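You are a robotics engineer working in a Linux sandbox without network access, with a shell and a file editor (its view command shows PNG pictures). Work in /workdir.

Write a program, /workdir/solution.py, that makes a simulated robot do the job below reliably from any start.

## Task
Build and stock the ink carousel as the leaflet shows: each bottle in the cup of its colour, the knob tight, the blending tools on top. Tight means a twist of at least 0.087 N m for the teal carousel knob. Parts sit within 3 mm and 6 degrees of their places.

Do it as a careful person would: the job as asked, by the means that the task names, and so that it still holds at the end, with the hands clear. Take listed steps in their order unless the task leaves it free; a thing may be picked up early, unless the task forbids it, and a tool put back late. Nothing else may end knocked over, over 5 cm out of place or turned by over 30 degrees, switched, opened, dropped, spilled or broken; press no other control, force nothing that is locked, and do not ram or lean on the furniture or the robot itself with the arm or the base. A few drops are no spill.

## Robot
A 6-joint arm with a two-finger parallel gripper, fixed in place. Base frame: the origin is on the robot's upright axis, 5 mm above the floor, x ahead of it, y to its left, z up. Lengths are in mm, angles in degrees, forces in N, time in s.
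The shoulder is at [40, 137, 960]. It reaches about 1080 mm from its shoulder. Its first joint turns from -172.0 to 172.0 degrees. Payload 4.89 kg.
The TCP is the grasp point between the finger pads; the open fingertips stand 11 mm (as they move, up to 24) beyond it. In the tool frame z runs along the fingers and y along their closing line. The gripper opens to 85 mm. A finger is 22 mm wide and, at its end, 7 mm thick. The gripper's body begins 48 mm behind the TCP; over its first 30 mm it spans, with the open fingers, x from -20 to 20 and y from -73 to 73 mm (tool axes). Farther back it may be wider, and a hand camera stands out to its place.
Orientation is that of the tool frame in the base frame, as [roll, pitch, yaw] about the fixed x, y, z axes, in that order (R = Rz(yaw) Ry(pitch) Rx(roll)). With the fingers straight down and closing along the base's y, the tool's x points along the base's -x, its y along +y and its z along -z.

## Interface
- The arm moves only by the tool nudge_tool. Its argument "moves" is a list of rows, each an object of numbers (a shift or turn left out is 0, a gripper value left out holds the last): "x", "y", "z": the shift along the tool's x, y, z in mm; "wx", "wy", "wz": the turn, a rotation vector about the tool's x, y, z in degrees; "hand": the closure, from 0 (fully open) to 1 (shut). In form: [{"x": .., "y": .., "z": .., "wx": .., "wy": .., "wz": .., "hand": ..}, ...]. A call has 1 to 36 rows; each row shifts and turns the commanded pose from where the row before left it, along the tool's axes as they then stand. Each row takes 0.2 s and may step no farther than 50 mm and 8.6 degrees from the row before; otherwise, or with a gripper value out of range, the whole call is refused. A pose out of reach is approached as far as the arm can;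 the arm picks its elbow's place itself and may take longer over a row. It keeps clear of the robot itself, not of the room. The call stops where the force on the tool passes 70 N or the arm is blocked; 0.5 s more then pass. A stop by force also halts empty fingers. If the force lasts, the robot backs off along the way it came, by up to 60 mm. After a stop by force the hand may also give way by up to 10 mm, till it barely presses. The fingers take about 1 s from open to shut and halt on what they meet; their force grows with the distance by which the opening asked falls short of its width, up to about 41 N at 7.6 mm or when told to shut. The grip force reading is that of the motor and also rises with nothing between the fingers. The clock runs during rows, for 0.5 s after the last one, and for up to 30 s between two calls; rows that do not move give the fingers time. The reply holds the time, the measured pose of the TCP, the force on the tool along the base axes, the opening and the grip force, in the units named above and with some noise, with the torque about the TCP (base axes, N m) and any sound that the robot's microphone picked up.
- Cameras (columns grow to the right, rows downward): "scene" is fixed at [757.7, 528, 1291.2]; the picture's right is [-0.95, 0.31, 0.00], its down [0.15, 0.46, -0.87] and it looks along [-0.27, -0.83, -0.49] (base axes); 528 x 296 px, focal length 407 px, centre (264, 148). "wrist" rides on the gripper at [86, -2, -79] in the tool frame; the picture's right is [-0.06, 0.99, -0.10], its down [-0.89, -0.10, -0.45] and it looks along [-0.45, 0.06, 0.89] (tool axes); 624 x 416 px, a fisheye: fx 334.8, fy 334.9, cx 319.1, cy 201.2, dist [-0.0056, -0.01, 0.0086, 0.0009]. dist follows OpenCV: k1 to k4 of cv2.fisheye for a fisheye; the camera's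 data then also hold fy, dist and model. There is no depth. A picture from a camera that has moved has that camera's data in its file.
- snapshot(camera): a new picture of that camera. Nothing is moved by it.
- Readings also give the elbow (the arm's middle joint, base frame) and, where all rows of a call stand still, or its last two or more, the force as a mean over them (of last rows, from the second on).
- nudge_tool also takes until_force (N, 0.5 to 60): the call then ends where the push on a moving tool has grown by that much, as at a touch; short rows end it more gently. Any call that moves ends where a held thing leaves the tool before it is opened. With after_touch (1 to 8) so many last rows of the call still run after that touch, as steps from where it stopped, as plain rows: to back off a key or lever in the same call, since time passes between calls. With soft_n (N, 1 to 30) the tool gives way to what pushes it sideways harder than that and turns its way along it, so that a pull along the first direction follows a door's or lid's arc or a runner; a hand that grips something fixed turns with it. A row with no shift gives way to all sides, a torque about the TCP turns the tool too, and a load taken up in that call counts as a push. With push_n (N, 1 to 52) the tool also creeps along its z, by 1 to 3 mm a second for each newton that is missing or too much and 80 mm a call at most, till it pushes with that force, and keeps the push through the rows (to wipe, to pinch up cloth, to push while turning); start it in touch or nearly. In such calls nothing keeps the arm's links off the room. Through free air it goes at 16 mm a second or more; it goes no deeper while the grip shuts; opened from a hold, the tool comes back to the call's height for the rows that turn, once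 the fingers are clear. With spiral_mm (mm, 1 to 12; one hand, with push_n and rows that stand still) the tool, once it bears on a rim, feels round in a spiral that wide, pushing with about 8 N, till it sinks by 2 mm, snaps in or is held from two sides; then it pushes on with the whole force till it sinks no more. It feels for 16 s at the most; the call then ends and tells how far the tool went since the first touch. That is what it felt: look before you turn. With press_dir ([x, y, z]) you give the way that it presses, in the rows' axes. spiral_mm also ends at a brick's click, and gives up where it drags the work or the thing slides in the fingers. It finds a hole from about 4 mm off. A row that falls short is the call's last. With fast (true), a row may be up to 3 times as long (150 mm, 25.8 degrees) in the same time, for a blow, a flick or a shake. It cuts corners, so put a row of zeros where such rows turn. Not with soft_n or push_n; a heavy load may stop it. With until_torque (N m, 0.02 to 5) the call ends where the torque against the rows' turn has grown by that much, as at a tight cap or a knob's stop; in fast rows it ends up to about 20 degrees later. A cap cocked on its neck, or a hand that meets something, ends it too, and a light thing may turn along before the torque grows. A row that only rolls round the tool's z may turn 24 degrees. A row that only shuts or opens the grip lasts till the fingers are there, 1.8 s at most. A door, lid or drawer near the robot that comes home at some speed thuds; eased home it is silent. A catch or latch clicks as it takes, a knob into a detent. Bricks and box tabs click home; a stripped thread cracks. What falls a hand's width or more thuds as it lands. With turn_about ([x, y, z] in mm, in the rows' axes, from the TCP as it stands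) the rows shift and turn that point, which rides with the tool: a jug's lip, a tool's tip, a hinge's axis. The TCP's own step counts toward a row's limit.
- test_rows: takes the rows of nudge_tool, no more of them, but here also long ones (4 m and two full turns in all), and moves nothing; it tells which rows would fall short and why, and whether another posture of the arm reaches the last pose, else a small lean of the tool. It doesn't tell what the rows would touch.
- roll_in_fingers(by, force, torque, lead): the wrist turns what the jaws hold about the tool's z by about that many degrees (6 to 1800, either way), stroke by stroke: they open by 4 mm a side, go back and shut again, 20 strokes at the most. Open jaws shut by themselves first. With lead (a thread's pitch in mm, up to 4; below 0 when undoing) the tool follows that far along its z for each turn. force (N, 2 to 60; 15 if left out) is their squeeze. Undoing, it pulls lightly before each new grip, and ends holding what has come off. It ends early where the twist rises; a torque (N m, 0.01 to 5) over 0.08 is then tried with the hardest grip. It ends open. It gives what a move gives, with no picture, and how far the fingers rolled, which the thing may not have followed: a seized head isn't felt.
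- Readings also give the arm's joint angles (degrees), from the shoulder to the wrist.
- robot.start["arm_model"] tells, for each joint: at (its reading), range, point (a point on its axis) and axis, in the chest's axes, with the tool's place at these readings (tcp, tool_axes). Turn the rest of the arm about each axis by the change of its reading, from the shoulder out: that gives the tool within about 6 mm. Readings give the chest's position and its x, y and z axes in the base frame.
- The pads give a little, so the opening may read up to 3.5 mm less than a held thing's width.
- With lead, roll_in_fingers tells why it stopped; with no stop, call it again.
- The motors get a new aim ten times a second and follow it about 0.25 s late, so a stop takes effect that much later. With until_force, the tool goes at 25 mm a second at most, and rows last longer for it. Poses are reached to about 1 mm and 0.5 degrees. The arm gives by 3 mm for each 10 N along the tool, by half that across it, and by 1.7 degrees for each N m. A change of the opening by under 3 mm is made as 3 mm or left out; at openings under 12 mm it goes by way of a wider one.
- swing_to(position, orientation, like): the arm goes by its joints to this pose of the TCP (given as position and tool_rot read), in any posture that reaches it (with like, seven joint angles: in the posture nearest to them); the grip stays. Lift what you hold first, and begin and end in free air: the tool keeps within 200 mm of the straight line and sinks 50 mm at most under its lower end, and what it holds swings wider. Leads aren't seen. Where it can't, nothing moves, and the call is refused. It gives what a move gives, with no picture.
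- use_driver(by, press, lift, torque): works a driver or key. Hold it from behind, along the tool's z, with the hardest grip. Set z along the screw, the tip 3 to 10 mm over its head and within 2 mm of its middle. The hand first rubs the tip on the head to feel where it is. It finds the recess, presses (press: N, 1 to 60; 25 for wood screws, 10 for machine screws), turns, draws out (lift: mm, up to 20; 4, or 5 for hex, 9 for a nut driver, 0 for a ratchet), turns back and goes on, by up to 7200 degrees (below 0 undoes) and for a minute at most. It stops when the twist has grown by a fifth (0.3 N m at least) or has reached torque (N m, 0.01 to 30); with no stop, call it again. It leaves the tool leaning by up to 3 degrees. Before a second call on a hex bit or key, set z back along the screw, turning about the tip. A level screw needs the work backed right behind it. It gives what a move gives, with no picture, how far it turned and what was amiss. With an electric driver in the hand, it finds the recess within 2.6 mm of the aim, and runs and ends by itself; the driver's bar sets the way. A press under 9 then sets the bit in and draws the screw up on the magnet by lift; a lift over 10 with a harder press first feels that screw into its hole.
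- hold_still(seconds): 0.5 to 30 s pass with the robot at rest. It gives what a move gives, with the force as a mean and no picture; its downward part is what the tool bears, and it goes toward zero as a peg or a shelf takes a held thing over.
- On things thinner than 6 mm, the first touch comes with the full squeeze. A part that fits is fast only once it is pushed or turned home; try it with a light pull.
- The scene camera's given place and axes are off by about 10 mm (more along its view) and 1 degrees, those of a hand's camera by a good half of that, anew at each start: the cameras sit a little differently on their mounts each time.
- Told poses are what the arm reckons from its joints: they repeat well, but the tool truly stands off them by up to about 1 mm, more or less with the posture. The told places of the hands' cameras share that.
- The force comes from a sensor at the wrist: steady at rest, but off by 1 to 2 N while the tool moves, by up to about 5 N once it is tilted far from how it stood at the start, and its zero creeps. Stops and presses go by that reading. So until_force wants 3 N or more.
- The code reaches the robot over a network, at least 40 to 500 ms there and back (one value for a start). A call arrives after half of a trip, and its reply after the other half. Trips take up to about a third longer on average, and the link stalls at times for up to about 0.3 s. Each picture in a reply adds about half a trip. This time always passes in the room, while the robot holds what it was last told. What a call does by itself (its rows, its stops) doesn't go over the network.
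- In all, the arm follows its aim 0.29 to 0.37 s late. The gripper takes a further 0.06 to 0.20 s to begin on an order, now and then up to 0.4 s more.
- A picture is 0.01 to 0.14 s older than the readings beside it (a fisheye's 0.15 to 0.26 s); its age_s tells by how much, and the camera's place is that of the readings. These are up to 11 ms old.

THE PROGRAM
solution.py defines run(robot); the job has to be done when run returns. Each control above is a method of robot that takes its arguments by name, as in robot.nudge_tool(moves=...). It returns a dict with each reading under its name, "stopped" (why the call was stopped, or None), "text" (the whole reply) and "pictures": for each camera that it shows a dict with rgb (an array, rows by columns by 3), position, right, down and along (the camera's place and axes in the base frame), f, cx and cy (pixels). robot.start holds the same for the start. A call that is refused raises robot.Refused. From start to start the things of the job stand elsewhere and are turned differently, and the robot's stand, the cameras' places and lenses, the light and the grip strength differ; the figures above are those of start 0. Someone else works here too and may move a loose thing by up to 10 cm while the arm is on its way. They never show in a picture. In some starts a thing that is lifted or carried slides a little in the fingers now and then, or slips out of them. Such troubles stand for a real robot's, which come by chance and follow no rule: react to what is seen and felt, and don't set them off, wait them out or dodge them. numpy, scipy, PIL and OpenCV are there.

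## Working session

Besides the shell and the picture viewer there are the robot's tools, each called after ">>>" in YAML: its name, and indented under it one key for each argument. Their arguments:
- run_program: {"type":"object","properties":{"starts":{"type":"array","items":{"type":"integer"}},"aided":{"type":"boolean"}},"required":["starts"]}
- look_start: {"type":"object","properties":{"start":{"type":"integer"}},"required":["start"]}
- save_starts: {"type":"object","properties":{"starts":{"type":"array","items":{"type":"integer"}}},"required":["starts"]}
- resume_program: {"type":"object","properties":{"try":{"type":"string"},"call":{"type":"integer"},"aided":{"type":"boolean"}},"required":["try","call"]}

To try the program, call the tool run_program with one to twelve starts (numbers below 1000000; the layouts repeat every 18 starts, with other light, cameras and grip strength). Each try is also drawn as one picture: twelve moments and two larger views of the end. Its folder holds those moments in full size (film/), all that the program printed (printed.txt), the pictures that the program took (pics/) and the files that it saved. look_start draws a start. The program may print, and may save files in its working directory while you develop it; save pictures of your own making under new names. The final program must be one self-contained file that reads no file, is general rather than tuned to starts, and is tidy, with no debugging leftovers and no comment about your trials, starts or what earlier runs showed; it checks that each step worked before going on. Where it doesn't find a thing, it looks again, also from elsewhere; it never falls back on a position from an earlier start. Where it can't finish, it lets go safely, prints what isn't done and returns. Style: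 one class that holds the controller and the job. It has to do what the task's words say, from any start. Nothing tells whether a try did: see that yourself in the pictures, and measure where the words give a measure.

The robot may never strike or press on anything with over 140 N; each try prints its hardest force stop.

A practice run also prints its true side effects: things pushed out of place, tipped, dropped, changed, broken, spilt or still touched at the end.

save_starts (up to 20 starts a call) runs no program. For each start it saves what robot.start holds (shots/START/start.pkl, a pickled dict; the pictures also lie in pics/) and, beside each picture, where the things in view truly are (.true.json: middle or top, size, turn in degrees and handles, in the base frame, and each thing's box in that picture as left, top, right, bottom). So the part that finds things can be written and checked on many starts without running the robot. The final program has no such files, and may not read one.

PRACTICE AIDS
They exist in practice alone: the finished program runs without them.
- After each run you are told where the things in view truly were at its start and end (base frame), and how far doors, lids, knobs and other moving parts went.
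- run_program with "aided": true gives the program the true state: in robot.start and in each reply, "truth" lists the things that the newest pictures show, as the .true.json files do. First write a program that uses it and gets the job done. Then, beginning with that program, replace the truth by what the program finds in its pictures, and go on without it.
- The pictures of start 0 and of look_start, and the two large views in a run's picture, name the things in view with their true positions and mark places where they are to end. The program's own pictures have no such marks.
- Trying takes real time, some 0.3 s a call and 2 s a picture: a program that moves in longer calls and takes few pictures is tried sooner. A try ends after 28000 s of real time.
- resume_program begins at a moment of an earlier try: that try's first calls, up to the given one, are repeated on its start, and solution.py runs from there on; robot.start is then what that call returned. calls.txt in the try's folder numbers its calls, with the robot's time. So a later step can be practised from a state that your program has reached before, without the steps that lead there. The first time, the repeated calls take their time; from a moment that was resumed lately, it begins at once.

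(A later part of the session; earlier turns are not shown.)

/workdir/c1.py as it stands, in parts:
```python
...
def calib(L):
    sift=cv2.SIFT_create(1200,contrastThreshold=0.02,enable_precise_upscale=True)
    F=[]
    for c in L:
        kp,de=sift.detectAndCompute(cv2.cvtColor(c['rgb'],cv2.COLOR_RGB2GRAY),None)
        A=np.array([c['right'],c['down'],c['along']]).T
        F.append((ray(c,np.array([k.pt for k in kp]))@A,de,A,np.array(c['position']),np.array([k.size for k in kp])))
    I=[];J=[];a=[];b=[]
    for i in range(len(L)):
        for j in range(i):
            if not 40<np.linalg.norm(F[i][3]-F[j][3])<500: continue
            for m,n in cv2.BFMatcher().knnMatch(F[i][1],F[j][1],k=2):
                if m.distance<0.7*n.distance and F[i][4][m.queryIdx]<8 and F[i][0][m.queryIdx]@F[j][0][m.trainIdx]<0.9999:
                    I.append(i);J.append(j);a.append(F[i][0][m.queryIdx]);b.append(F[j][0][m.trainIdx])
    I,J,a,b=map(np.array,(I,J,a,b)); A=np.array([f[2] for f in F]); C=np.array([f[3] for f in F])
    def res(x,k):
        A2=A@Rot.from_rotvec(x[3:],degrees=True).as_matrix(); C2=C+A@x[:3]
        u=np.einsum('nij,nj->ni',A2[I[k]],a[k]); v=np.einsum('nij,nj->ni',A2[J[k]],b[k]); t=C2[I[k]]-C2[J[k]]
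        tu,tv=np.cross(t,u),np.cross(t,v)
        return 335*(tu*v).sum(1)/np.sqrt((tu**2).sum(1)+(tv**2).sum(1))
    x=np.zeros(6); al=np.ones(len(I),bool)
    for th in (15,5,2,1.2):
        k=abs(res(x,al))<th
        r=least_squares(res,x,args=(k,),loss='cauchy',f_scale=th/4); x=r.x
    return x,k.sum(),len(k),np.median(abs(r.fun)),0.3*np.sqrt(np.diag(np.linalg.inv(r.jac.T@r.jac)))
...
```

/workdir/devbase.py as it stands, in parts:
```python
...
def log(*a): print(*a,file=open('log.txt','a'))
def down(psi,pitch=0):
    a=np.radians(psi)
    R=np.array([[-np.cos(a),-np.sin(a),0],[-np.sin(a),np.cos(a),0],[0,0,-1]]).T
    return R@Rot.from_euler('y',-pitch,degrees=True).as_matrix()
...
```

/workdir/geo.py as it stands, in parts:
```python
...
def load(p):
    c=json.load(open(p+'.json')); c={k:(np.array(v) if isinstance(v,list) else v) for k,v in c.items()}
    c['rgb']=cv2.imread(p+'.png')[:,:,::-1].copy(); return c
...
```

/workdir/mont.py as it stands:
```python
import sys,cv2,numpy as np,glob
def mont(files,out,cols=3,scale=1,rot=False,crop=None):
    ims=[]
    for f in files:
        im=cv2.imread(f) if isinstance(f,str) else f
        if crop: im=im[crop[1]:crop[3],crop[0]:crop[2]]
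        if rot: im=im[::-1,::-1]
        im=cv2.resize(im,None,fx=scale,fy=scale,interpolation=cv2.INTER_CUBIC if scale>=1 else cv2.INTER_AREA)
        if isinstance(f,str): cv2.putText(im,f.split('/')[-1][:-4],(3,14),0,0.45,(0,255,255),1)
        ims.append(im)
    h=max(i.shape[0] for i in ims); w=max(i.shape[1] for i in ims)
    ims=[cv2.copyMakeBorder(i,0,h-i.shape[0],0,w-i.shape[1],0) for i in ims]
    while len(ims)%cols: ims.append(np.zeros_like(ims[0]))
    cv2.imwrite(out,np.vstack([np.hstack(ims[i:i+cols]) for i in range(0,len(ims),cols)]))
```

```bash
mkdir -p /workdir/src && cd /workdir && cat > src/00_head.py <<'EOF'
"""Builds and stocks the ink carousel.

Every part is a solid of revolution (the trays carry a circle of cups as well). The wrist camera
finds the parts by their outlines; each one is looked at again before it is gripped, while it is
held and after it is set down. Lengths are in mm, angles in degrees, forces in N.
"""
from types import SimpleNamespace as Record

import cv2
import numpy as np
from scipy.optimize import least_squares, linear_sum_assignment
from scipy.spatial import ConvexHull
from scipy.spatial.transform import Rotation

UP = np.array([0.0, 0.0, 1.0])

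# Half sections at nominal size, from the bottom round to the top: radius, height, and the material
# of the face that begins there. Sharp corners and changes of material show as lines.
SECTIONS = {
    'foot': [(0, 0, 'dark'), (68, 0, 'dark'), (68, 11, 'dark'), (12, 16, 'dark'), (5, 16, 'steel'),
             (5, 160, 'steel'), (4, 160, 'steel'), (4, 172, 'steel'), (0, 172, '')],
    'large tray': [(5.4, 0, 'white'), (85, 0, 'white'), (85, 5, 'white'), (12.8, 5, 'white'),
                   (12.8, 36, 'white'), (5.4, 36, 'bore'), (5.4, 0, '')],
    'small tray': [(5.4, 0, 'white'), (66, 0, 'white'), (66, 5, 'white'), (12.8, 5, 'white'),
                   (12.8, 28, 'white'), (5.4, 28, 'bore'), (5.4, 0, '')],
    'ring': [(5.7, 0, 'brass'), (17, 0, 'brass'), (17, 9, 'brass'), (5.7, 9, 'bore'), (5.7, 0, '')],
    'spacer': [(5.4, 0, 'black'), (13, 0, 'black'), (13, 62, 'black'), (5.4, 62, 'bore'), (5.4, 0, '')],
    'knob': [(0, 0, 'teal'), (14.2, 0, 'teal'), (14.2, 13.5, 'teal'), (12.5, 16.5, 'teal'),
             (9, 19.2, 'teal'), (4.5, 20.7, 'teal'), (0, 21, '')],
    'bottle': [(0, 0, 'ink'), (11.5, 0, 'ink'), (12.5, 1.5, 'ink'), (12.5, 33, 'shoulder'),
               (12.5, 36, 'shoulder'), (11.5, 40, 'shoulder'), (9.5, 42.8, 'shoulder'), (7, 44.3, 'neck'),
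               (8.2, 49, 'neck'), (8.5, 56.5, 'black'), (8.3, 60, 'black'), (7, 61.3, 'black'),
               (4, 62.3, 'black'), (3.1, 70.5, 'black'), (2, 72, 'black'), (0, 72, '')],
    'tool': [(0, 0, 'foam'), (15.5, 0, 'foam'), (16, 4, 'wood'), (17.6, 4, 'wood'), (17.6, 13, 'wood'),
             (16.3, 15, 'wood'), (7.5, 15, 'wood'), (5.3, 23, 'wood'), (4.7, 30, 'wood'), (5.2, 38, 'wood'),
             (7.5, 48, 'wood'), (10, 57, 'wood'), (11.2, 63, 'wood'), (10.9, 68, 'wood'), (8.8, 73, 'wood'),
             (4.5, 75.8, 'wood'), (0, 76.5, '')],
}
# The cups of a tray: count, radius of their circle, inner and outer radius, height of floor and rim.
CUPS = {'large tray': (10, 66.4, 13.3, 16.5, 5, 16.2), 'small tray': (4, 42.3, 18.8, 22.2, 5, 13.2)}
CUP_COLOURS = ('red', 'orange', 'yellow', 'green', 'teal', 'blue', 'purple', 'pink', 'brown', 'grey')
BOTTLE_ORDER = ('pink', 'purple', 'blue', 'teal', 'green', 'yellow', 'orange', 'red', 'grey', 'brown')


def unit(v):
    return v / np.maximum(np.linalg.norm(v, axis=-1, keepdims=True), 1e-9)


def turn(vector):
    """The rotation matrix of a rotation vector in degrees."""
    return Rotation.from_rotvec(vector, degrees=True).as_matrix()


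def sample(image, points):
    """The image's values at points (last axis: column, row), interpolated."""
    flat = np.asarray(points, np.float32).reshape(-1, 2)
    padded = np.resize(flat, (len(flat) // 256 + 1, 256, 2))
    values = cv2.remap(image, padded, None, cv2.INTER_LINEAR).reshape((-1,) + image.shape[2:])
    return values[:len(flat)].reshape(np.shape(points)[:-1] + image.shape[2:])

EOF
cat > src/20_vision.py <<'EOF'
    # ---------------------------------------------------------------- shapes

    @staticmethod
    def lathe(section, centre):
        """Faces and edges of the solid that a half section sweeps out about an upright axis."""
        corners = np.array([c[:2] for c in section], float)
        points, materials = [], []
        for a, b, corner in zip(corners, corners[1:], section):
            count = int(np.ceil(np.linalg.norm(b - a) / 5))
            points += list(np.linspace(a, b, count, endpoint=False))
            materials += [corner[2]] * count
        points, materials = np.array(points + [corners[-1]]), np.array(materials)
        count = int(24 + points[:, 0].max())
        step = 2 * np.pi / count

        def sweep(rz, shift=0.0):
            a = (np.arange(count) + shift) * step
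            return np.stack([np.outer(rz[:, 0], np.cos(a)), np.outer(rz[:, 0], np.sin(a)),
                             np.outer(rz[:, 1], np.ones(count))], -1).reshape(-1, 3)

        start, run = points[:-1], np.diff(points, axis=0)
        middle, normal = start + run / 2, unit(run[:, ::-1] * [1, -1])
        before = np.roll(normal, 1, axis=0)
        line = ((normal * before).sum(1) < 0.3) & ((run * before).sum(1) < 0)
        line |= (materials != np.roll(materials, 1)) & (materials != 'shoulder')
        return dict(
            face=sweep(middle) + centre, normal=sweep(normal), material=np.repeat(materials, count),
            area=np.repeat(np.linalg.norm(run, axis=1) * middle[:, 0] * step, count),
            edge=np.r_[sweep(start), sweep(middle, 0.5)] + centre,
            along=np.r_[np.cross(UP, sweep(start)) * step, sweep(run, 0.5)],
            left=np.r_[sweep(before), sweep(normal)], right=np.r_[sweep(normal), sweep(normal, 1)],
            line=np.r_[np.repeat(line, count), np.zeros(len(run) * count, bool)])

    def build_shape(self, kind):
        """A kind's mesh, with a map of the distance to its section (four cells to the mm)."""
        section = SECTIONS[kind]
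        pieces = [self.lathe(section, 0.0)]
        if kind in CUPS:
            count, circle, inner, outer, floor, rim = CUPS[kind]
            for i in range(count):
                cup = [(r, z, 'cup %d' % i) for r, z in
                       ((inner, floor), (outer, floor), (outer, rim), (inner, rim), (inner, floor))]
                pieces.append(self.lathe(cup, turn(UP * 360 * i / count)[:, 0] * circle))
        shape = Record(**{key: np.concatenate([p[key] for p in pieces]) for key in pieces[0]})
        corners = np.array([c[:2] for c in section], float)
        shape.radius, shape.height = corners.max(0)
        solid = np.zeros((int(shape.height + 80) * 4, int(shape.radius + 40) * 4), np.uint8)
        cv2.fillPoly(solid, [np.round((corners + [0, 40]) * 4).astype(np.int32)], 1)
        shape.distance = (cv2.distanceTransform(1 - solid, cv2.DIST_L2, 5)
                          - cv2.distanceTransform(solid, cv2.DIST_L2, 5)) / 4
        return shape

    def distance(self, part, points):
        """How far points are from a part: below 0 inside it, and about 40 mm at most."""
        local = (points - part.base) @ part.rot / self.scale
        radius, z = np.hypot(local[..., 0], local[..., 1]), local[..., 2]
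        table = self.shapes[part.kind].distance
        gap = table[np.clip((z + 40) * 4 + 0.5, 0, table.shape[0] - 1).astype(int),
                    np.minimum(radius * 4 + 0.5, table.shape[1] - 1).astype(int)]
        if part.kind in CUPS:
            count, circle, inner, outer, _, rim = CUPS[part.kind]
            half = np.pi / count
            angle = (np.arctan2(local[..., 1], local[..., 0]) + half) % (2 * half) - half
            off = np.hypot(radius * np.cos(angle) - circle, radius * np.sin(angle))
            gap = np.minimum(gap, np.maximum(np.maximum(inner - off, off - outer), np.maximum(z - rim, -z)))
        return gap * self.scale

    def middle(self, part):
        return part.base + part.rot[:, 2] * self.shapes[part.kind].height * self.scale / 2

    # ---------------------------------------------------------------- camera

    def make_view(self, picture, position, rot, opening):
        """A wrist picture with the pose that it was taken from."""
        view = Record(rgb=np.asarray(picture['rgb']), told_position=np.array(picture['position'], float),
                      told_axes=np.array([picture[k] for k in ('right', 'down', 'along')], float).T,
                      focal=np.array([picture['f'], picture['fy']]), dist=picture['dist'],
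                      centre=np.array([picture['cx'], picture['cy']]), tool=(position, rot, opening))
        view.smooth = cv2.GaussianBlur(view.rgb.astype(np.float32), (0, 0), 0.7)
        self.mount_view(view)
        return view

    def mount_view(self, view):
        """Applies the measured camera mount to a view and masks the hand in it."""
        view.eye, view.axes = self.camera(view, self.mount)
        position, rot, opening = view.tool
        free = np.ones(view.rgb.shape[:2], np.uint8)
        for low, high in self.finger_boxes(opening):
            corners = self.box_points(low, high, 12) @ rot.T + position
            cv2.fillConvexPoly(free, cv2.convexHull(self.project(view, corners).astype(np.int32)), 0)
        view.free = cv2.erode(free, np.ones((7, 7), np.uint8), borderValue=0).astype(np.float32)

    @staticmethod
    def camera(view, mount):
        return view.told_position + view.told_axes @ mount[:3], view.told_axes @ turn(mount[3:])

    @staticmethod
    def distortion(view, angle):
        return np.polyval(list(view.dist)[::-1] + [1.0], angle ** 2)

    def project(self, view, points, mount=None):
        eye, axes = (view.eye, view.axes) if mount is None else self.camera(view, mount)
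        local = (points - eye) @ axes
        angle = np.arctan2(np.hypot(local[..., 0], local[..., 1]), local[..., 2])[..., None]
        return view.centre + view.focal * unit(local[..., :2]) * angle * self.distortion(view, angle)

    def rays(self, view, pixels):
        """Directions of pixels, in the camera's axes."""
        flat = (pixels - view.centre) / view.focal
        angle = seen = np.linalg.norm(flat, axis=-1, keepdims=True)
        for _ in range(6):
            angle = seen / self.distortion(view, angle)
        return np.concatenate([unit(flat) * np.sin(angle), np.cos(angle)], -1)

    def calibrate_by_features(self, views):
        """Finds how the camera sits on its bracket from features that several views share."""
        sift = cv2.SIFT_create(1200, contrastThreshold=0.02, enable_precise_upscale=True)
        found = [sift.detectAndCompute(cv2.cvtColor(v.rgb, cv2.COLOR_RGB2GRAY), v.free.astype(np.uint8))
                 for v in views]
        pairs = []
        for i, (points_i, looks_i) in enumerate(found):
            for j, (points_j, looks_j) in enumerate(found[:i]):
                if min(len(points_i), len(points_j)) > 1 and 40 < np.linalg.norm(views[i].eye - views[j].eye) < 500:
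                    pairs += [(i, j) + points_i[a.queryIdx].pt + points_j[a.trainIdx].pt
                              for a, b in cv2.BFMatcher().knnMatch(looks_i, looks_j, k=2)
                              if a.distance < 0.7 * b.distance and points_i[a.queryIdx].size < 8]
        if len(pairs) < 50:
            raise RuntimeError('the pictures show too little to calibrate the camera')
        pairs = np.array(pairs)
        first, second = pairs[:, :2].astype(int).T
        rays = self.rays(views[0], pairs[:, 2:4]), self.rays(views[0], pairs[:, 4:6])

        def misses(mount):
            eyes, axes = map(np.array, zip(*[self.camera(v, mount) for v in views]))
            u, v = np.einsum('nij,nj->ni', axes[first], rays[0]), np.einsum('nij,nj->ni', axes[second], rays[1])
            plane_u, plane_v = np.cross(eyes[first] - eyes[second], u), np.cross(eyes[first] - eyes[second], v)
            return views[0].focal[0] * (plane_u * v).sum(1) / np.sqrt((plane_u ** 2 + plane_v ** 2).sum(1))

        for limit in (15, 5, 2, 1.2):
            keep = abs(misses(self.mount)) < limit
            self.mount = least_squares(lambda m: misses(m)[keep], self.mount, loss='cauchy', f_scale=limit / 4).x
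        for view in views:
            self.mount_view(view)

    # ---------------------------------------------------------------- outlines

    def unhidden(self, points, eye, parts):
        """Which of the points no part hides from the eye."""
        rays, clear = unit(eye - points), np.ones(len(points), bool)
        for part in parts:
            shape = self.shapes[part.kind]
            size = np.hypot(shape.radius, shape.height / 2) * self.scale
            offset = self.middle(part) - points
            nearest = (offset * rays).sum(1)
            half = np.sqrt(np.maximum(size ** 2 - (offset ** 2).sum(1) + nearest ** 2, 0))
            hit = np.flatnonzero(clear & (half > 0) & (nearest + half > 0))
            begin, end = np.maximum(nearest - half, 0.6)[hit, None], (nearest + half)[hit, None]
            steps = begin + (end - begin) * np.linspace(0, 1, int(16 + size / 3)) ** 1.5
            clear[hit] = (self.distance(part, points[hit, None] + rays[hit, None] * steps[..., None]) > -0.6).all(1)
        return clear

    def outline(self, part, eye, others=()):
        """The lines of a part that show from the eye: points, and the stretch of line that each stands for."""
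        shape = self.shapes[part.kind]
        sight = (eye - part.base) @ part.rot / self.scale - shape.edge
        left, right = (sight * shape.left).sum(1) > 0, (sight * shape.right).sum(1) > 0
        chosen = (left != right) | (left & shape.line)
        points = shape.edge[chosen] @ part.rot.T * self.scale + part.base
        keep = self.unhidden(points, eye, [part, *others])
        return points[keep], shape.along[chosen][keep] @ part.rot.T * self.scale

    def outline_in(self, part, view, others=()):
        """The outline's points within a view, with their pixels, normals and lengths there."""
        points, along = self.outline(part, view.eye, others)
        pixels = self.project(view, points)
        run = (self.project(view, points + along * 0.01) - pixels) * 100
        length = np.linalg.norm(run, axis=1)
        keep = (sample(view.free, pixels) > 0.9) & (length > 0.05)
        return points[keep], pixels[keep], unit(run[keep, ::-1] * [1, -1]), length[keep]

    @staticmethod
    def edge_field(image):
        """Edge direction (as twice its angle) times a strength that levels off at 1, in two channels."""
        level = np.log(image + 40)
        gx, gy = cv2.Sobel(level, -1, 1, 0, scale=1 / 8), cv2.Sobel(level, -1, 0, 1, scale=1 / 8)
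        xx, yy, xy = (gx * gx).sum(2), (gy * gy).sum(2), (gx * gy).sum(2)
        return np.dstack([xx - yy, 2 * xy]) / (xx + yy + 0.045 ** 2)[..., None]

    def support(self, part, views, others=()):
        """How well edges in the views follow the part's outline (0 to 1), and the outline's length in pixels."""
        total = length = 0.0
        for view in views:
            if not hasattr(view, 'edges'):
                view.edges = self.edge_field(view.smooth)
            _, pixels, normal, lengths = self.outline_in(part, view, others)
            field = sample(view.edges, pixels)
            x, y = normal.T
            total += ((field[:, 0] * (x * x - y * y) + field[:, 1] * 2 * x * y) * lengths).sum()
            length += lengths.sum()
        return total / (length + 10), length

    def match_edges(self, part, view, reach, others=()):
        """Pairs outline points with edges of the view that lie about `reach` pixels off at most."""
        points, pixels, normal, length = self.outline_in(part, view, others)
        offsets = np.arange(-2.5 * reach - 1.5, 2.5 * reach + 1.6, 0.25)
        line = pixels[:, None] + normal[:, None] * offsets[:, None]
        side = (normal[:, ::-1] * [1, -1])[:, None]
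        colour = sum(sample(view.smooth, line + k * side) for k in (-1, 0, 1)) / 3
        slope = np.linalg.norm(colour[:, 6:] - colour[:, :-6], axis=2)
        offsets, middle = offsets[4:-4], slope[:, 1:-1]
        merit = ((middle > slope[:, :-2]) & (middle >= slope[:, 2:]) & (middle > 6)) * np.sqrt(middle)
        best = (merit * np.exp(-0.5 * (offsets / reach) ** 2)).argmax(1)
        strength = merit[np.arange(len(best)), best] ** 2
        weight = np.sqrt(np.minimum(length, 6) / 3 * strength / (strength + 20))
        return (points - part.base) @ part.rot / self.scale, pixels + normal * offsets[best, None], normal, weight

    @staticmethod
    def soften(misses, scale):
        """Residuals whose squares add up to a Cauchy loss."""
        return np.sign(misses) * scale * np.sqrt(np.log1p((misses / scale) ** 2))

    def fit(self, part, views, freedom, others=(), reaches=(3, 2, 1.3, 1), pivot=None):
        """The part moved so that its outline lies on the views' edges.

        Each row of `freedom` is a motion it may make (shift, turn about the pivot), as large as is likely.
        """
        freedom = np.array(freedom, float)
        pivot = part.base if pivot is None else pivot

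        def moved(x):
            motion = x @ freedom
            rot = turn(motion[3:])
            return Record(**{**vars(part), 'base': pivot + rot @ (part.base - pivot) + motion[:3],
                             'rot': rot @ part.rot})

        def residuals(x):
            now = moved(x)
            rows = [x * 1.5]
            for view, (local, pixels, normal, weight) in zip(views, matches):
                seen = self.project(view, local @ now.rot.T * self.scale + now.base)
                rows.append(weight * self.soften(((seen - pixels) * normal).sum(1), reach / 2))
            return np.concatenate(rows)

        x = np.zeros(len(freedom))
        for reach in reaches:
            matches = [self.match_edges(moved(x), view, reach, others) for view in views]
            x = least_squares(residuals, x, method='lm', max_nfev=6 * (len(x) + 1)).x
        return moved(x)

    @staticmethod
    def on_table(kind, shift=10.0):
        """The motions of a part that stays on its support."""
        return [[shift, 0, 0, 0, 0, 0], [0, shift, 0, 0, 0, 0]] + [[0, 0, 0, 0, 0, shift]] * (kind in CUPS)

    def calibrate_by_parts(self, views, parts, reaches, mount_play=1.0):
        """Adjusts the camera mount, table height, size of the kit and places of standing parts together."""
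        for reach in reaches:
            matches = [(i, view, self.match_edges(part, view, reach)) for i, part in enumerate(parts)
                       for view in views if self.sees(view, part.base)]

            def residuals(x):
                rows = [x[:3] / 4, x[3:6] * 3, x[6:] / 100]
                for i, view, (local, pixels, normal, weight) in matches:
                    dx, dy, yaw = x[8 + 3 * i:11 + 3 * i]
                    rot = turn(UP * yaw * (parts[i].kind in CUPS)) @ parts[i].rot
                    points = local @ rot.T * (self.scale + x[7] / 100) + parts[i].base + [dx, dy, x[6]]
                    seen = self.project(view, points, self.mount + x[:6] * mount_play)
                    rows.append(weight * self.soften(((seen - pixels) * normal).sum(1), reach / 2))
                return np.concatenate(rows)

            x = least_squares(residuals, np.zeros(8 + 3 * len(parts)), method='lm',
                              max_nfev=5 * (9 + 3 * len(parts))).x
            self.mount = self.mount + x[:6] * mount_play
            self.table += x[6]
            self.scale += x[7] / 100
            for part, (dx, dy, yaw) in zip(parts, x[8:].reshape(-1, 3)):
                part.base, part.rot = part.base + [dx, dy, x[6]], turn(UP * yaw) @ part.rot
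            for view in views:
                self.mount_view(view)

    def sees(self, view, point):
        """Whether a point shows in the view, and not at a glancing angle."""
        return unit(view.eye - point)[2] > 0.55 and sample(view.free, self.project(view, point)[None])[0] > 0.5

    # ---------------------------------------------------------------- searching the table

    def from_above(self, view, xs, ys, height):
        """The view laid out on a level grid at the given height, and where that holds picture."""
        x, y = np.meshgrid(xs, ys)
        pixels = self.project(view, np.dstack([x, y, np.full(x.shape, height)])).astype(np.float32)
        return (cv2.remap(view.smooth, pixels, None, cv2.INTER_LINEAR),
                cv2.remap(view.free, pixels, None, cv2.INTER_LINEAR))

    def spot_large_tray(self, views):
        """Finds the large tray as a circle round which the hue goes round once; this also gives the
        table's height and the size of the kit."""
        _, circle, _, _, _, rim = CUPS['large tray']
        span = np.arange(-420, 421, 3.0)
        around = span[110:171] + 1j * span[110:171, None]
        kernel = (abs(abs(around) - circle) < 20) * np.exp(-1j * np.angle(around))
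        sightings = []
        for view in views:
            image, free = self.from_above(view, view.eye[0] + span, view.eye[1] + span, self.table + rim)
            hue = np.log(image + 30) @ np.exp(2j * np.pi * np.arange(3) / 3)
            hue -= np.median(hue.real[free > 0]) + 1j * np.median(hue.imag[free > 0])
            hue *= free * np.clip(abs(hue) / 0.15 - 1, 0, 1) / (abs(hue) + 1e-6)
            wheel = fftconvolve(hue, kernel[::-1, ::-1], 'same')
            merit = abs(wheel) - abs(fftconvolve(hue, abs(kernel), 'same'))
            row, column = np.unravel_index(merit.argmax(), merit.shape)
            sightings.append((merit.max() / abs(kernel).sum(), view,
                              np.array([span[column], span[row], self.table + rim - view.eye[2]])))
        return sightings

    def likeness_map(self, kind, views, xs, ys, rot=np.eye(3), lift=0.0):
        """For each place of a grid on the table, how well the views' edges fit a part that stands there."""
        total, weight = np.zeros((2, len(ys), len(xs)), np.float32)
        for view in views:
            drop = view.eye[2] - self.table
            cell, cells = drop / 360, 440
            if getattr(view, 'plan_height', None) != self.table:
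                span = np.arange(-cells, cells + 1) * cell
                image, free = self.from_above(view, view.eye[0] + span, view.eye[1] + span, self.table)
                view.plan = np.dstack([self.edge_field(image) * free[..., None], free])
                view.plan, view.plan_height = cv2.GaussianBlur(view.plan, (0, 0), 0.8), self.table
            place = (xs - view.eye[0]) + 1j * (ys - view.eye[1])[:, None]
            band = np.round(abs(place) / (12 * cell)).astype(int)
            inside = sample(view.plan, np.dstack([place.real, place.imag]) / cell + cells)[..., 2] > 0.5
            for index in np.unique(band[inside & (band < 34)]):
                chosen, away = inside & (band == index), index * 12 * cell
                part = Record(kind=kind, base=np.array([away, 0, lift]), rot=rot)
                points, along = self.outline(part, UP * drop)
                shadow, beside = [(p[:, 0] + 1j * p[:, 1]) * drop / (drop - p[:, 2]) for p in (points, points + along)]
                run = beside - shadow
                pick = np.searchsorted(np.cumsum(abs(run)) / abs(run).sum(), (np.arange(48) + 0.5) / 48)
                stretch = np.mean(drop / (drop - points[pick, 2]))
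                bearing = np.exp(1j * np.angle(place[chosen]))[:, None]
                spots = bearing * (shadow[pick] + (abs(place[chosen])[:, None] - away) * stretch) / cell
                field = sample(view.plan, np.stack([spots.real, spots.imag], -1) + cells)
                across = -(bearing * run[pick] / abs(run[pick])) ** 2
                total[chosen] += (field[..., 0] * across.real + field[..., 1] * across.imag).mean(1)
                weight[chosen] += field[..., 2].mean(1)
        return total / (weight + 0.3)

    def colours(self, part, views, others=()):
        """The median colour of each of the part's materials, as logarithms relative to the table's colour."""
        shape = self.shapes[part.kind]
        faces, normals = shape.face @ part.rot.T * self.scale + part.base, shape.normal @ part.rot.T
        values, names = [np.zeros((0, 3))], [shape.material[:0]]
        for view in views:
            area = np.cumsum(shape.area * np.maximum((normals * unit(view.eye - faces)).sum(1) - 0.15, 0))
            pick = np.searchsorted(area / area[-1], np.linspace(0.001, 0.999, int(12 * shape.radius)))
            pixels = self.project(view, faces[pick])
            keep = self.unhidden(faces[pick], view.eye, [part, *others]) & (sample(view.free, pixels) > 0.9)
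            values.append(np.log(sample(view.smooth, pixels[keep]) + 8) - self.table_colour(view, part))
            names.append(shape.material[pick][keep])
        values, names = np.concatenate(values), np.concatenate(names)
        return {name: np.median(values[names == name], axis=0) for name in set(names)}

    def table_colour(self, view, part):
        ring = np.exp(1j * np.arange(200) * 2.4) * (self.shapes[part.kind].radius + np.linspace(15, 90, 200))
        pixels = self.project(view, np.c_[ring.real + part.base[0], ring.imag + part.base[1], np.full(200, self.table)])
        values = np.log(sample(view.smooth, pixels[sample(view.free, pixels) > 0.9]) + 8)
        values = values[values.mean(1) > np.percentile(values.mean(1), 85) - 0.6]
        return np.median(values, axis=0)

    # ---------------------------------------------------------------- the hand's shape

    @staticmethod
    def fingertip(opening):
        """How far the fingertips stand beyond the TCP."""
        return float(np.interp(opening, (0, 26, 34, 43, 60, 75, 85), (24.3, 24, 23.3, 22.2, 18.8, 14.6, 10.8)))

    @staticmethod
    def box_points(low, high, spacing):
        """Points on the surface of a box."""
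        axes = [np.linspace(a, b, int(np.ceil(abs(b - a) / spacing)) + 1) for a, b in zip(low, high)]
        points = np.stack(np.meshgrid(*axes), -1).reshape(-1, 3)
        return points[(np.isclose(points, low) | np.isclose(points, high)).any(1)]

    def finger_boxes(self, opening):
        """Boxes in the tool frame that cover both fingers and their linkage."""
        tip, half = self.fingertip(opening), opening / 2
        boxes = [((-11, half, tip - 8), (11, half + 7.5, tip)),
                 ((-11, half, tip - 40), (11, half + 13, tip - 8)),
                 ((-14, half + 2, tip - 52), (14, half + 33, tip - 38)),
                 ((-20, half * 0.7 + 2, -55), (20, max(half + 33, 55), tip - 48)),
                 ((-20, 8, -90), (20, max(half + 30, 66), -55))]
        return [(np.multiply(low, (1, side, 1)), np.multiply(high, (1, side, 1)))
                for low, high in boxes for side in (1, -1)]

EOF
sed -i 's/^from scipy.spatial import ConvexHull/from scipy.signal import fftconvolve\nfrom scipy.spatial import ConvexHull/' src/00_head.py
cat > off.py <<'EOF'
import pickle, time, sys, numpy as np
np.set_printoptions(suppress=True,precision=2,linewidth=200)
exec(open('src/00_head.py').read()+'\nclass V:\n'+open('src/20_vision.py').read())
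from mont import mont
def data(k):
    d='runs/%s_start%d/'%('007' if k<12 else '008',k)
    return pickle.load(open(d+'log.pkl','rb')),pickle.load(open(d+'truth.pkl','rb'))
_sh={}
def new():
    v=V(); v.mount=np.zeros(6); v.scale=1.0; v.table=740.0
    if not _sh: _sh.update({k:v.build_shape(k) for k in SECTIONS})
    v.shapes=_sh; return v
def draw(v,view,parts,z=1,crop=None,mask=True):
    im=view.rgb[:,:,::-1].copy()
    if mask: im[view.free<0.5]=im[view.free<0.5]//2+np.uint8([60,0,0])
    im=cv2.resize(im,None,fx=z,fy=z,interpolation=cv2.INTER_CUBIC); Q=[]
    for p in parts:
        q=((v.outline_in(p,view,[o for o in parts if o is not p])[1]+.5)*z).astype(int); Q.append(q)
        for a in q: cv2.circle(im,tuple(map(int,a)),1 if z>2 else 0,(0,255,0),-1)
    if crop:
        c=((v.project(view,v.middle(parts[0]))+.5)*z).astype(int); r=crop*z
        im=cv2.copyMakeBorder(im,r,r,r,r,0)[max(c[1],0):max(c[1],0)+2*r,max(c[0],0):max(c[0],0)+2*r]
    return im
EOF
cat > t1.py <<'EOF'
from off import *
v=new(); v.mount=np.load('cal0.npy'); v.scale=.943; v.table=735.2
L=pickle.load(open('runs/011_start0/log.pkl','rb')); L2=pickle.load(open('runs/013_start0/log.pkl','rb'));L3=pickle.load(open('runs/010_start0/log.pkl','rb'))
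out=[]
for c,kind,xy in [(L[54],'bottle',(432,-666)),(L[55],'bottle',(432,-666)),(L[48],'bottle',(615,27)),(L[55],'tool',(537,-604)),(L[60],'spacer',(636.5,-100)),(L[67],'ring',(635,-207)),(L2[0],'knob',(797,-125)),(L[74],'small tray',(365.1,-500.7)),(L3[4],'foot',(523.7,-291.8))]:
    view=v.make_view(c,c['p'],c['R'],c['w']); p=Record(kind=kind,base=np.r_[xy,735.2],rot=turn(UP*115))
    t=time.time(); q=v.fit(p,[view],v.on_table(kind)); print(kind,q.base-p.base,v.support(q,[view]),time.time()-t)
    big=kind in('foot','small tray')
    out.append(draw(v,view,[q],2 if big else 4,120 if big else 60))
mont(out,'v/a.png',3)
EOF
python t1.py
```

```text
bottle [-0.56 -0.51  0.  ] (np.float64(0.7304401450843444), np.float64(357.4553603378174)) 0.05528998374938965
bottle [ 0.56 -0.3   0.  ] (np.float64(0.6093617979845724), np.float64(243.10753634918987)) 0.03462719917297363
bottle [0.16 0.08 0.  ] (np.float64(0.6158143603399399), np.float64(351.3858870324319)) 0.03457784652709961
tool [2.29 0.01 0.  ] (np.float64(0.6928010476185171), np.float64(300.1913951790609)) 0.03508925437927246
spacer [-0.22  0.12  0.  ] (np.float64(0.8343863348222145), np.float64(482.25727339996274)) 0.032448530197143555
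ring [ 0.03 -0.1   0.  ] (np.float64(0.7585001872923873), np.float64(462.75410812800067)) 0.033919572830200195
knob [ 0.37 -0.63  0.  ] (np.float64(0.8145854957391491), np.float64(197.19872952686197)) 0.026758193969726562
small tray [0.17 0.13 0.  ] (np.float64(0.6354689238302651), np.float64(3402.5475825210583)) 0.07647848129272461
foot [-0.11  0.02  0.  ] (np.float64(0.802876528526365), np.float64(1548.2030098192545)) 0.05718398094177246
```

View /workdir/v/a.png

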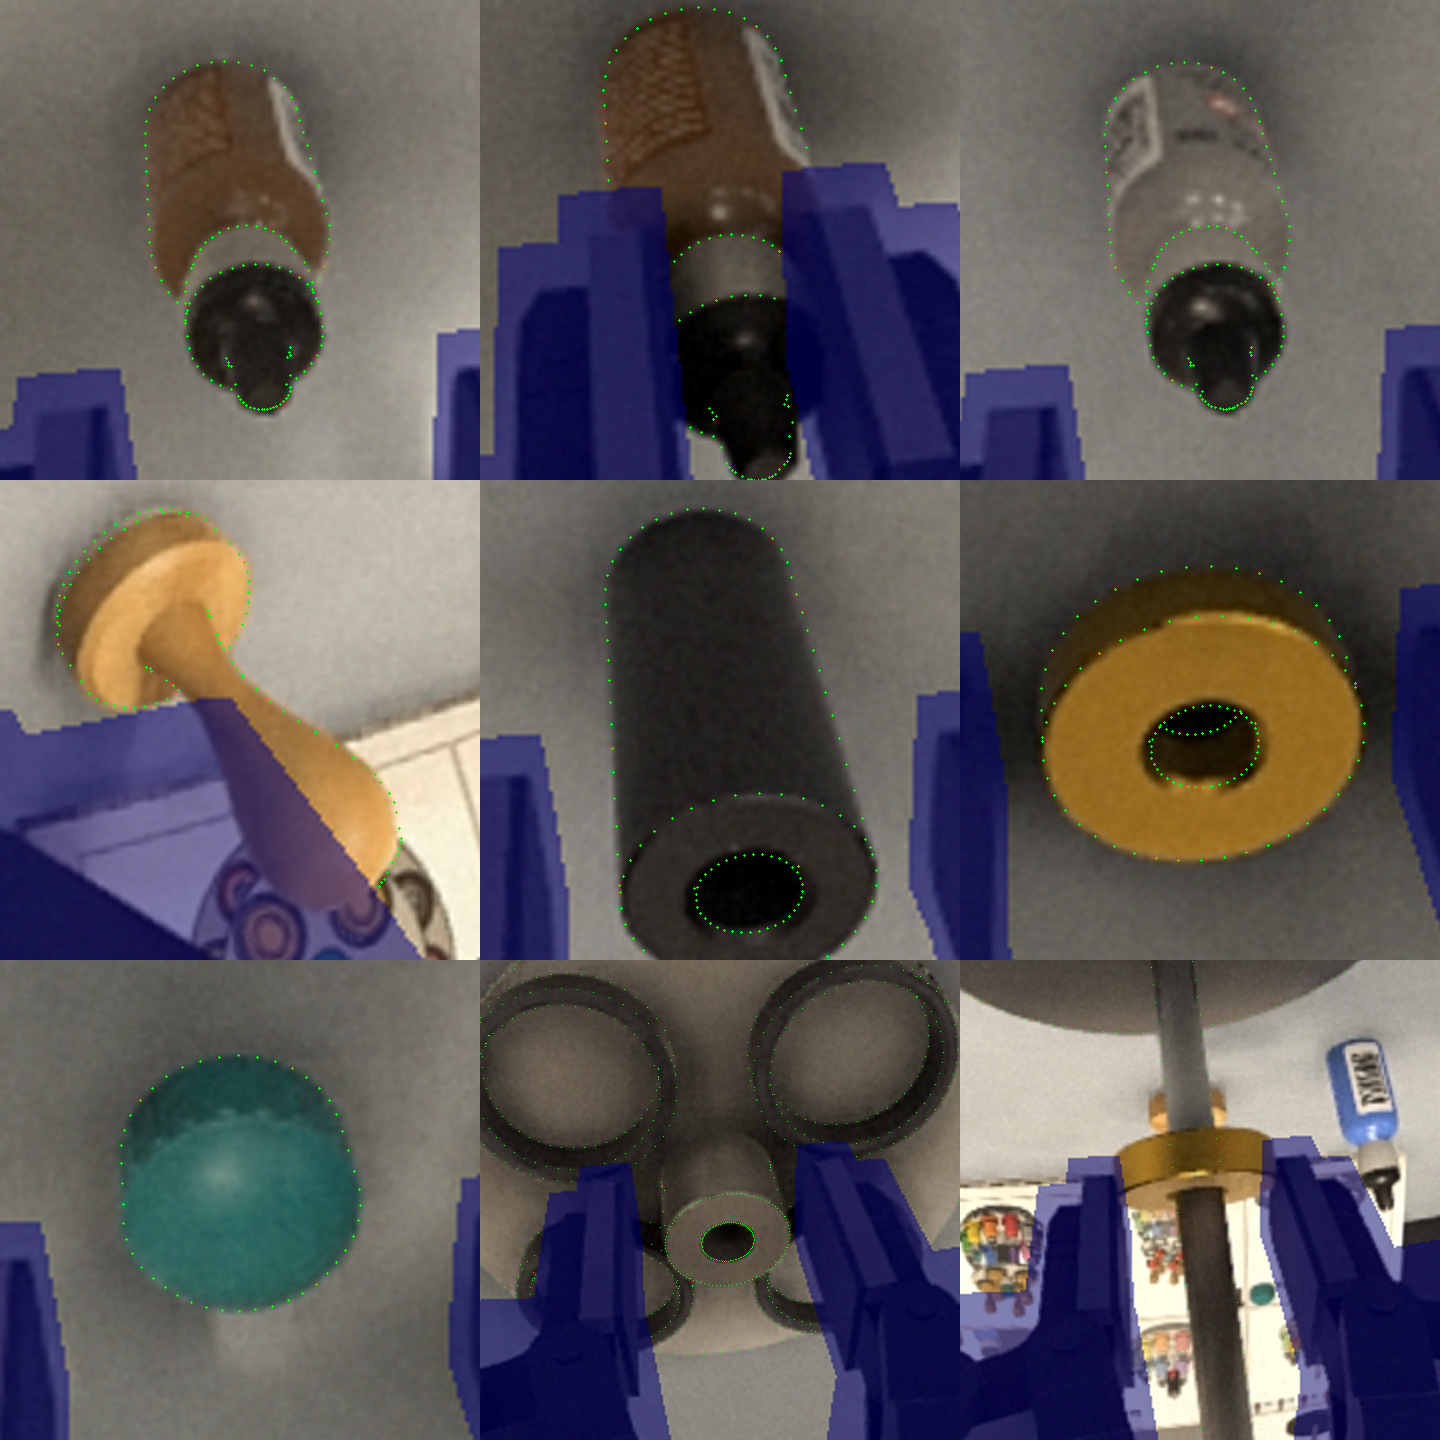

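```bash
cd /workdir && cat > t2.py <<'EOF'
from off import *
v=new(); v.mount=np.load('cal0.npy'); v.scale=.943; v.table=735.2
L=pickle.load(open('runs/011_start0/log.pkl','rb')); L2=data(0)[0]
mont([draw(v,v.make_view(c,c['p'],c['R'],c['w']),[]) for c in (L[1],L[67],L[74],L2[3])],'v/a.png',2)
for k in range(18):
    L,T=data(k); v=new(); views=[v.make_view(c,c['p'],c['R'],c['w']) for c in L]
    v.calibrate_by_features(views); t=time.time()
    S=v.spot_large_tray(views[:11]); c=np.array([t for t in T if 'large' in t['name']][0]['centre'])
    S.sort(key=lambda s:-s[0])
    print(k,v.mount,' '.join('%.2f:%d'%(m,np.linalg.norm((w.eye+d-c)[:2])) for m,w,d in S),round(time.time()-t,1))
EOF
python t2.py
```

```text
0 [-3.99  1.51 -2.95  0.16 -0.45 -0.62] 0.29:9 0.29:9 0.21:8 0.15:5 0.15:0 0.14:9 0.09:31 0.07:515 0.07:672 0.06:666 0.05:708 0.2
1 [2.52 7.29 5.36 0.6  0.25 0.46] 0.18:4 0.18:3 0.18:4 0.17:4 0.16:14 0.14:11 0.12:14 0.08:214 0.05:644 0.05:603 0.04:562 0.2
2 [-3.31  7.79  6.03 -0.07 -0.91  0.31] 0.21:12 0.18:3 0.18:3 0.18:3 0.17:3 0.16:4 0.16:6 0.06:656 0.06:656 0.05:618 0.05:655 0.2
3 [ 5.16  0.66 -6.32 -0.34  0.18  0.43] 0.13:12 0.12:5 0.11:1 0.11:1 0.11:1 0.11:1 0.11:1 0.11:1 0.08:339 0.07:115 0.03:581 0.2
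4 [ -3.47   3.99 -11.32   0.13   0.32  -0.43] 0.29:4 0.25:5 0.21:2 0.20:8 0.16:4 0.12:7 0.07:631 0.06:686 0.04:375 0.01:155 0.01:153 0.2
5 [ 3.55  6.01  3.62  0.38 -0.56  0.27] 0.23:2 0.23:3 0.21:7 0.19:3 0.17:7 0.16:1 0.15:2 0.13:885 0.13:885 0.10:889 0.10:591 0.2
6 [ 5.7   0.4   0.77  0.22  0.51 -0.45] 0.26:8 0.20:18 0.20:7 0.18:4 0.17:4 0.14:2 0.14:14 0.10:12 0.07:399 0.05:338 0.00:448 0.2
7 [-0.98 -4.7  -1.02 -0.41  0.32  0.42] 0.26:6 0.26:6 0.22:3 0.21:3 0.20:1 0.14:2 0.06:28 0.05:750 0.05:748 0.03:633 0.03:748 0.2
8 [ 0.69  4.46  9.92  0.06 -0.14 -0.04] 0.25:10 0.20:7 0.18:21 0.17:3 0.17:3 0.13:5 0.10:811 0.10:830 0.10:828 0.09:819 0.07:567 0.2
9 [ 0.29  2.32 -4.78 -0.43 -0.29 -0.3 ] 0.20:3 0.19:1 0.19:1 0.19:3 0.19:1 0.19:1 0.17:2 0.15:2 0.13:6 0.13:1 0.07:260 0.2
10 [-1.51  1.61  0.75  0.26 -0.58 -0.15] 0.24:7 0.24:7 0.24:7 0.24:7 0.20:649 0.18:28 0.15:652 0.15:3 0.13:656 0.13:5 0.12:656 0.2
11 [-0.85 -2.97 -6.88  0.09  0.86 -0.3 ] 0.22:1 0.17:6 0.17:1 0.16:3 0.08:659 0.08:634 0.07:501 0.06:639 0.06:636 0.00:706 0.00:710 0.2
12 [ 0.68  5.67 -0.4  -0.22 -0.03  0.29] 0.14:11 0.14:20 0.13:14 0.13:13 0.11:25 0.11:2 0.09:340 0.08:347 0.08:907 0.06:585 0.06:903 0.2
13 [ 1.71 -0.77 -4.93  0.08  0.42  0.08] 0.23:7 0.23:7 0.23:7 0.23:10 0.18:5 0.17:16 0.16:7 0.11:16 0.06:266 0.04:272 0.00:388 0.2
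14 [ 4.85  1.63 -2.72  0.49 -0.1   0.62] 0.24:4 0.20:4 0.20:4 0.18:11 0.14:1 0.13:4 0.11:2 0.08:761 0.08:760 0.08:765 0.08:766 0.2
15 [ 2.11  3.56 10.17 -0.33 -0.68  0.09] 0.27:7 0.25:5 0.24:6 0.20:4 0.17:4 0.14:6 0.10:896 0.09:898 0.09:892 0.09:876 0.08:902 0.2
16 [-0.51  9.11  9.96  0.02 -0.05 -0.69] 0.30:4 0.25:12 0.22:6 0.21:8 0.19:24 0.16:2 0.12:11 0.12:528 0.07:532 0.07:519 0.00:336 0.2
17 [-4.14 -1.86  7.43 -0.2   0.54 -0.05] 0.23:6 0.21:5 0.20:10 0.18:10 0.14:8 0.12:7 0.10:696 0.10:697 0.10:8 0.09:695 0.06:228 0.2
```

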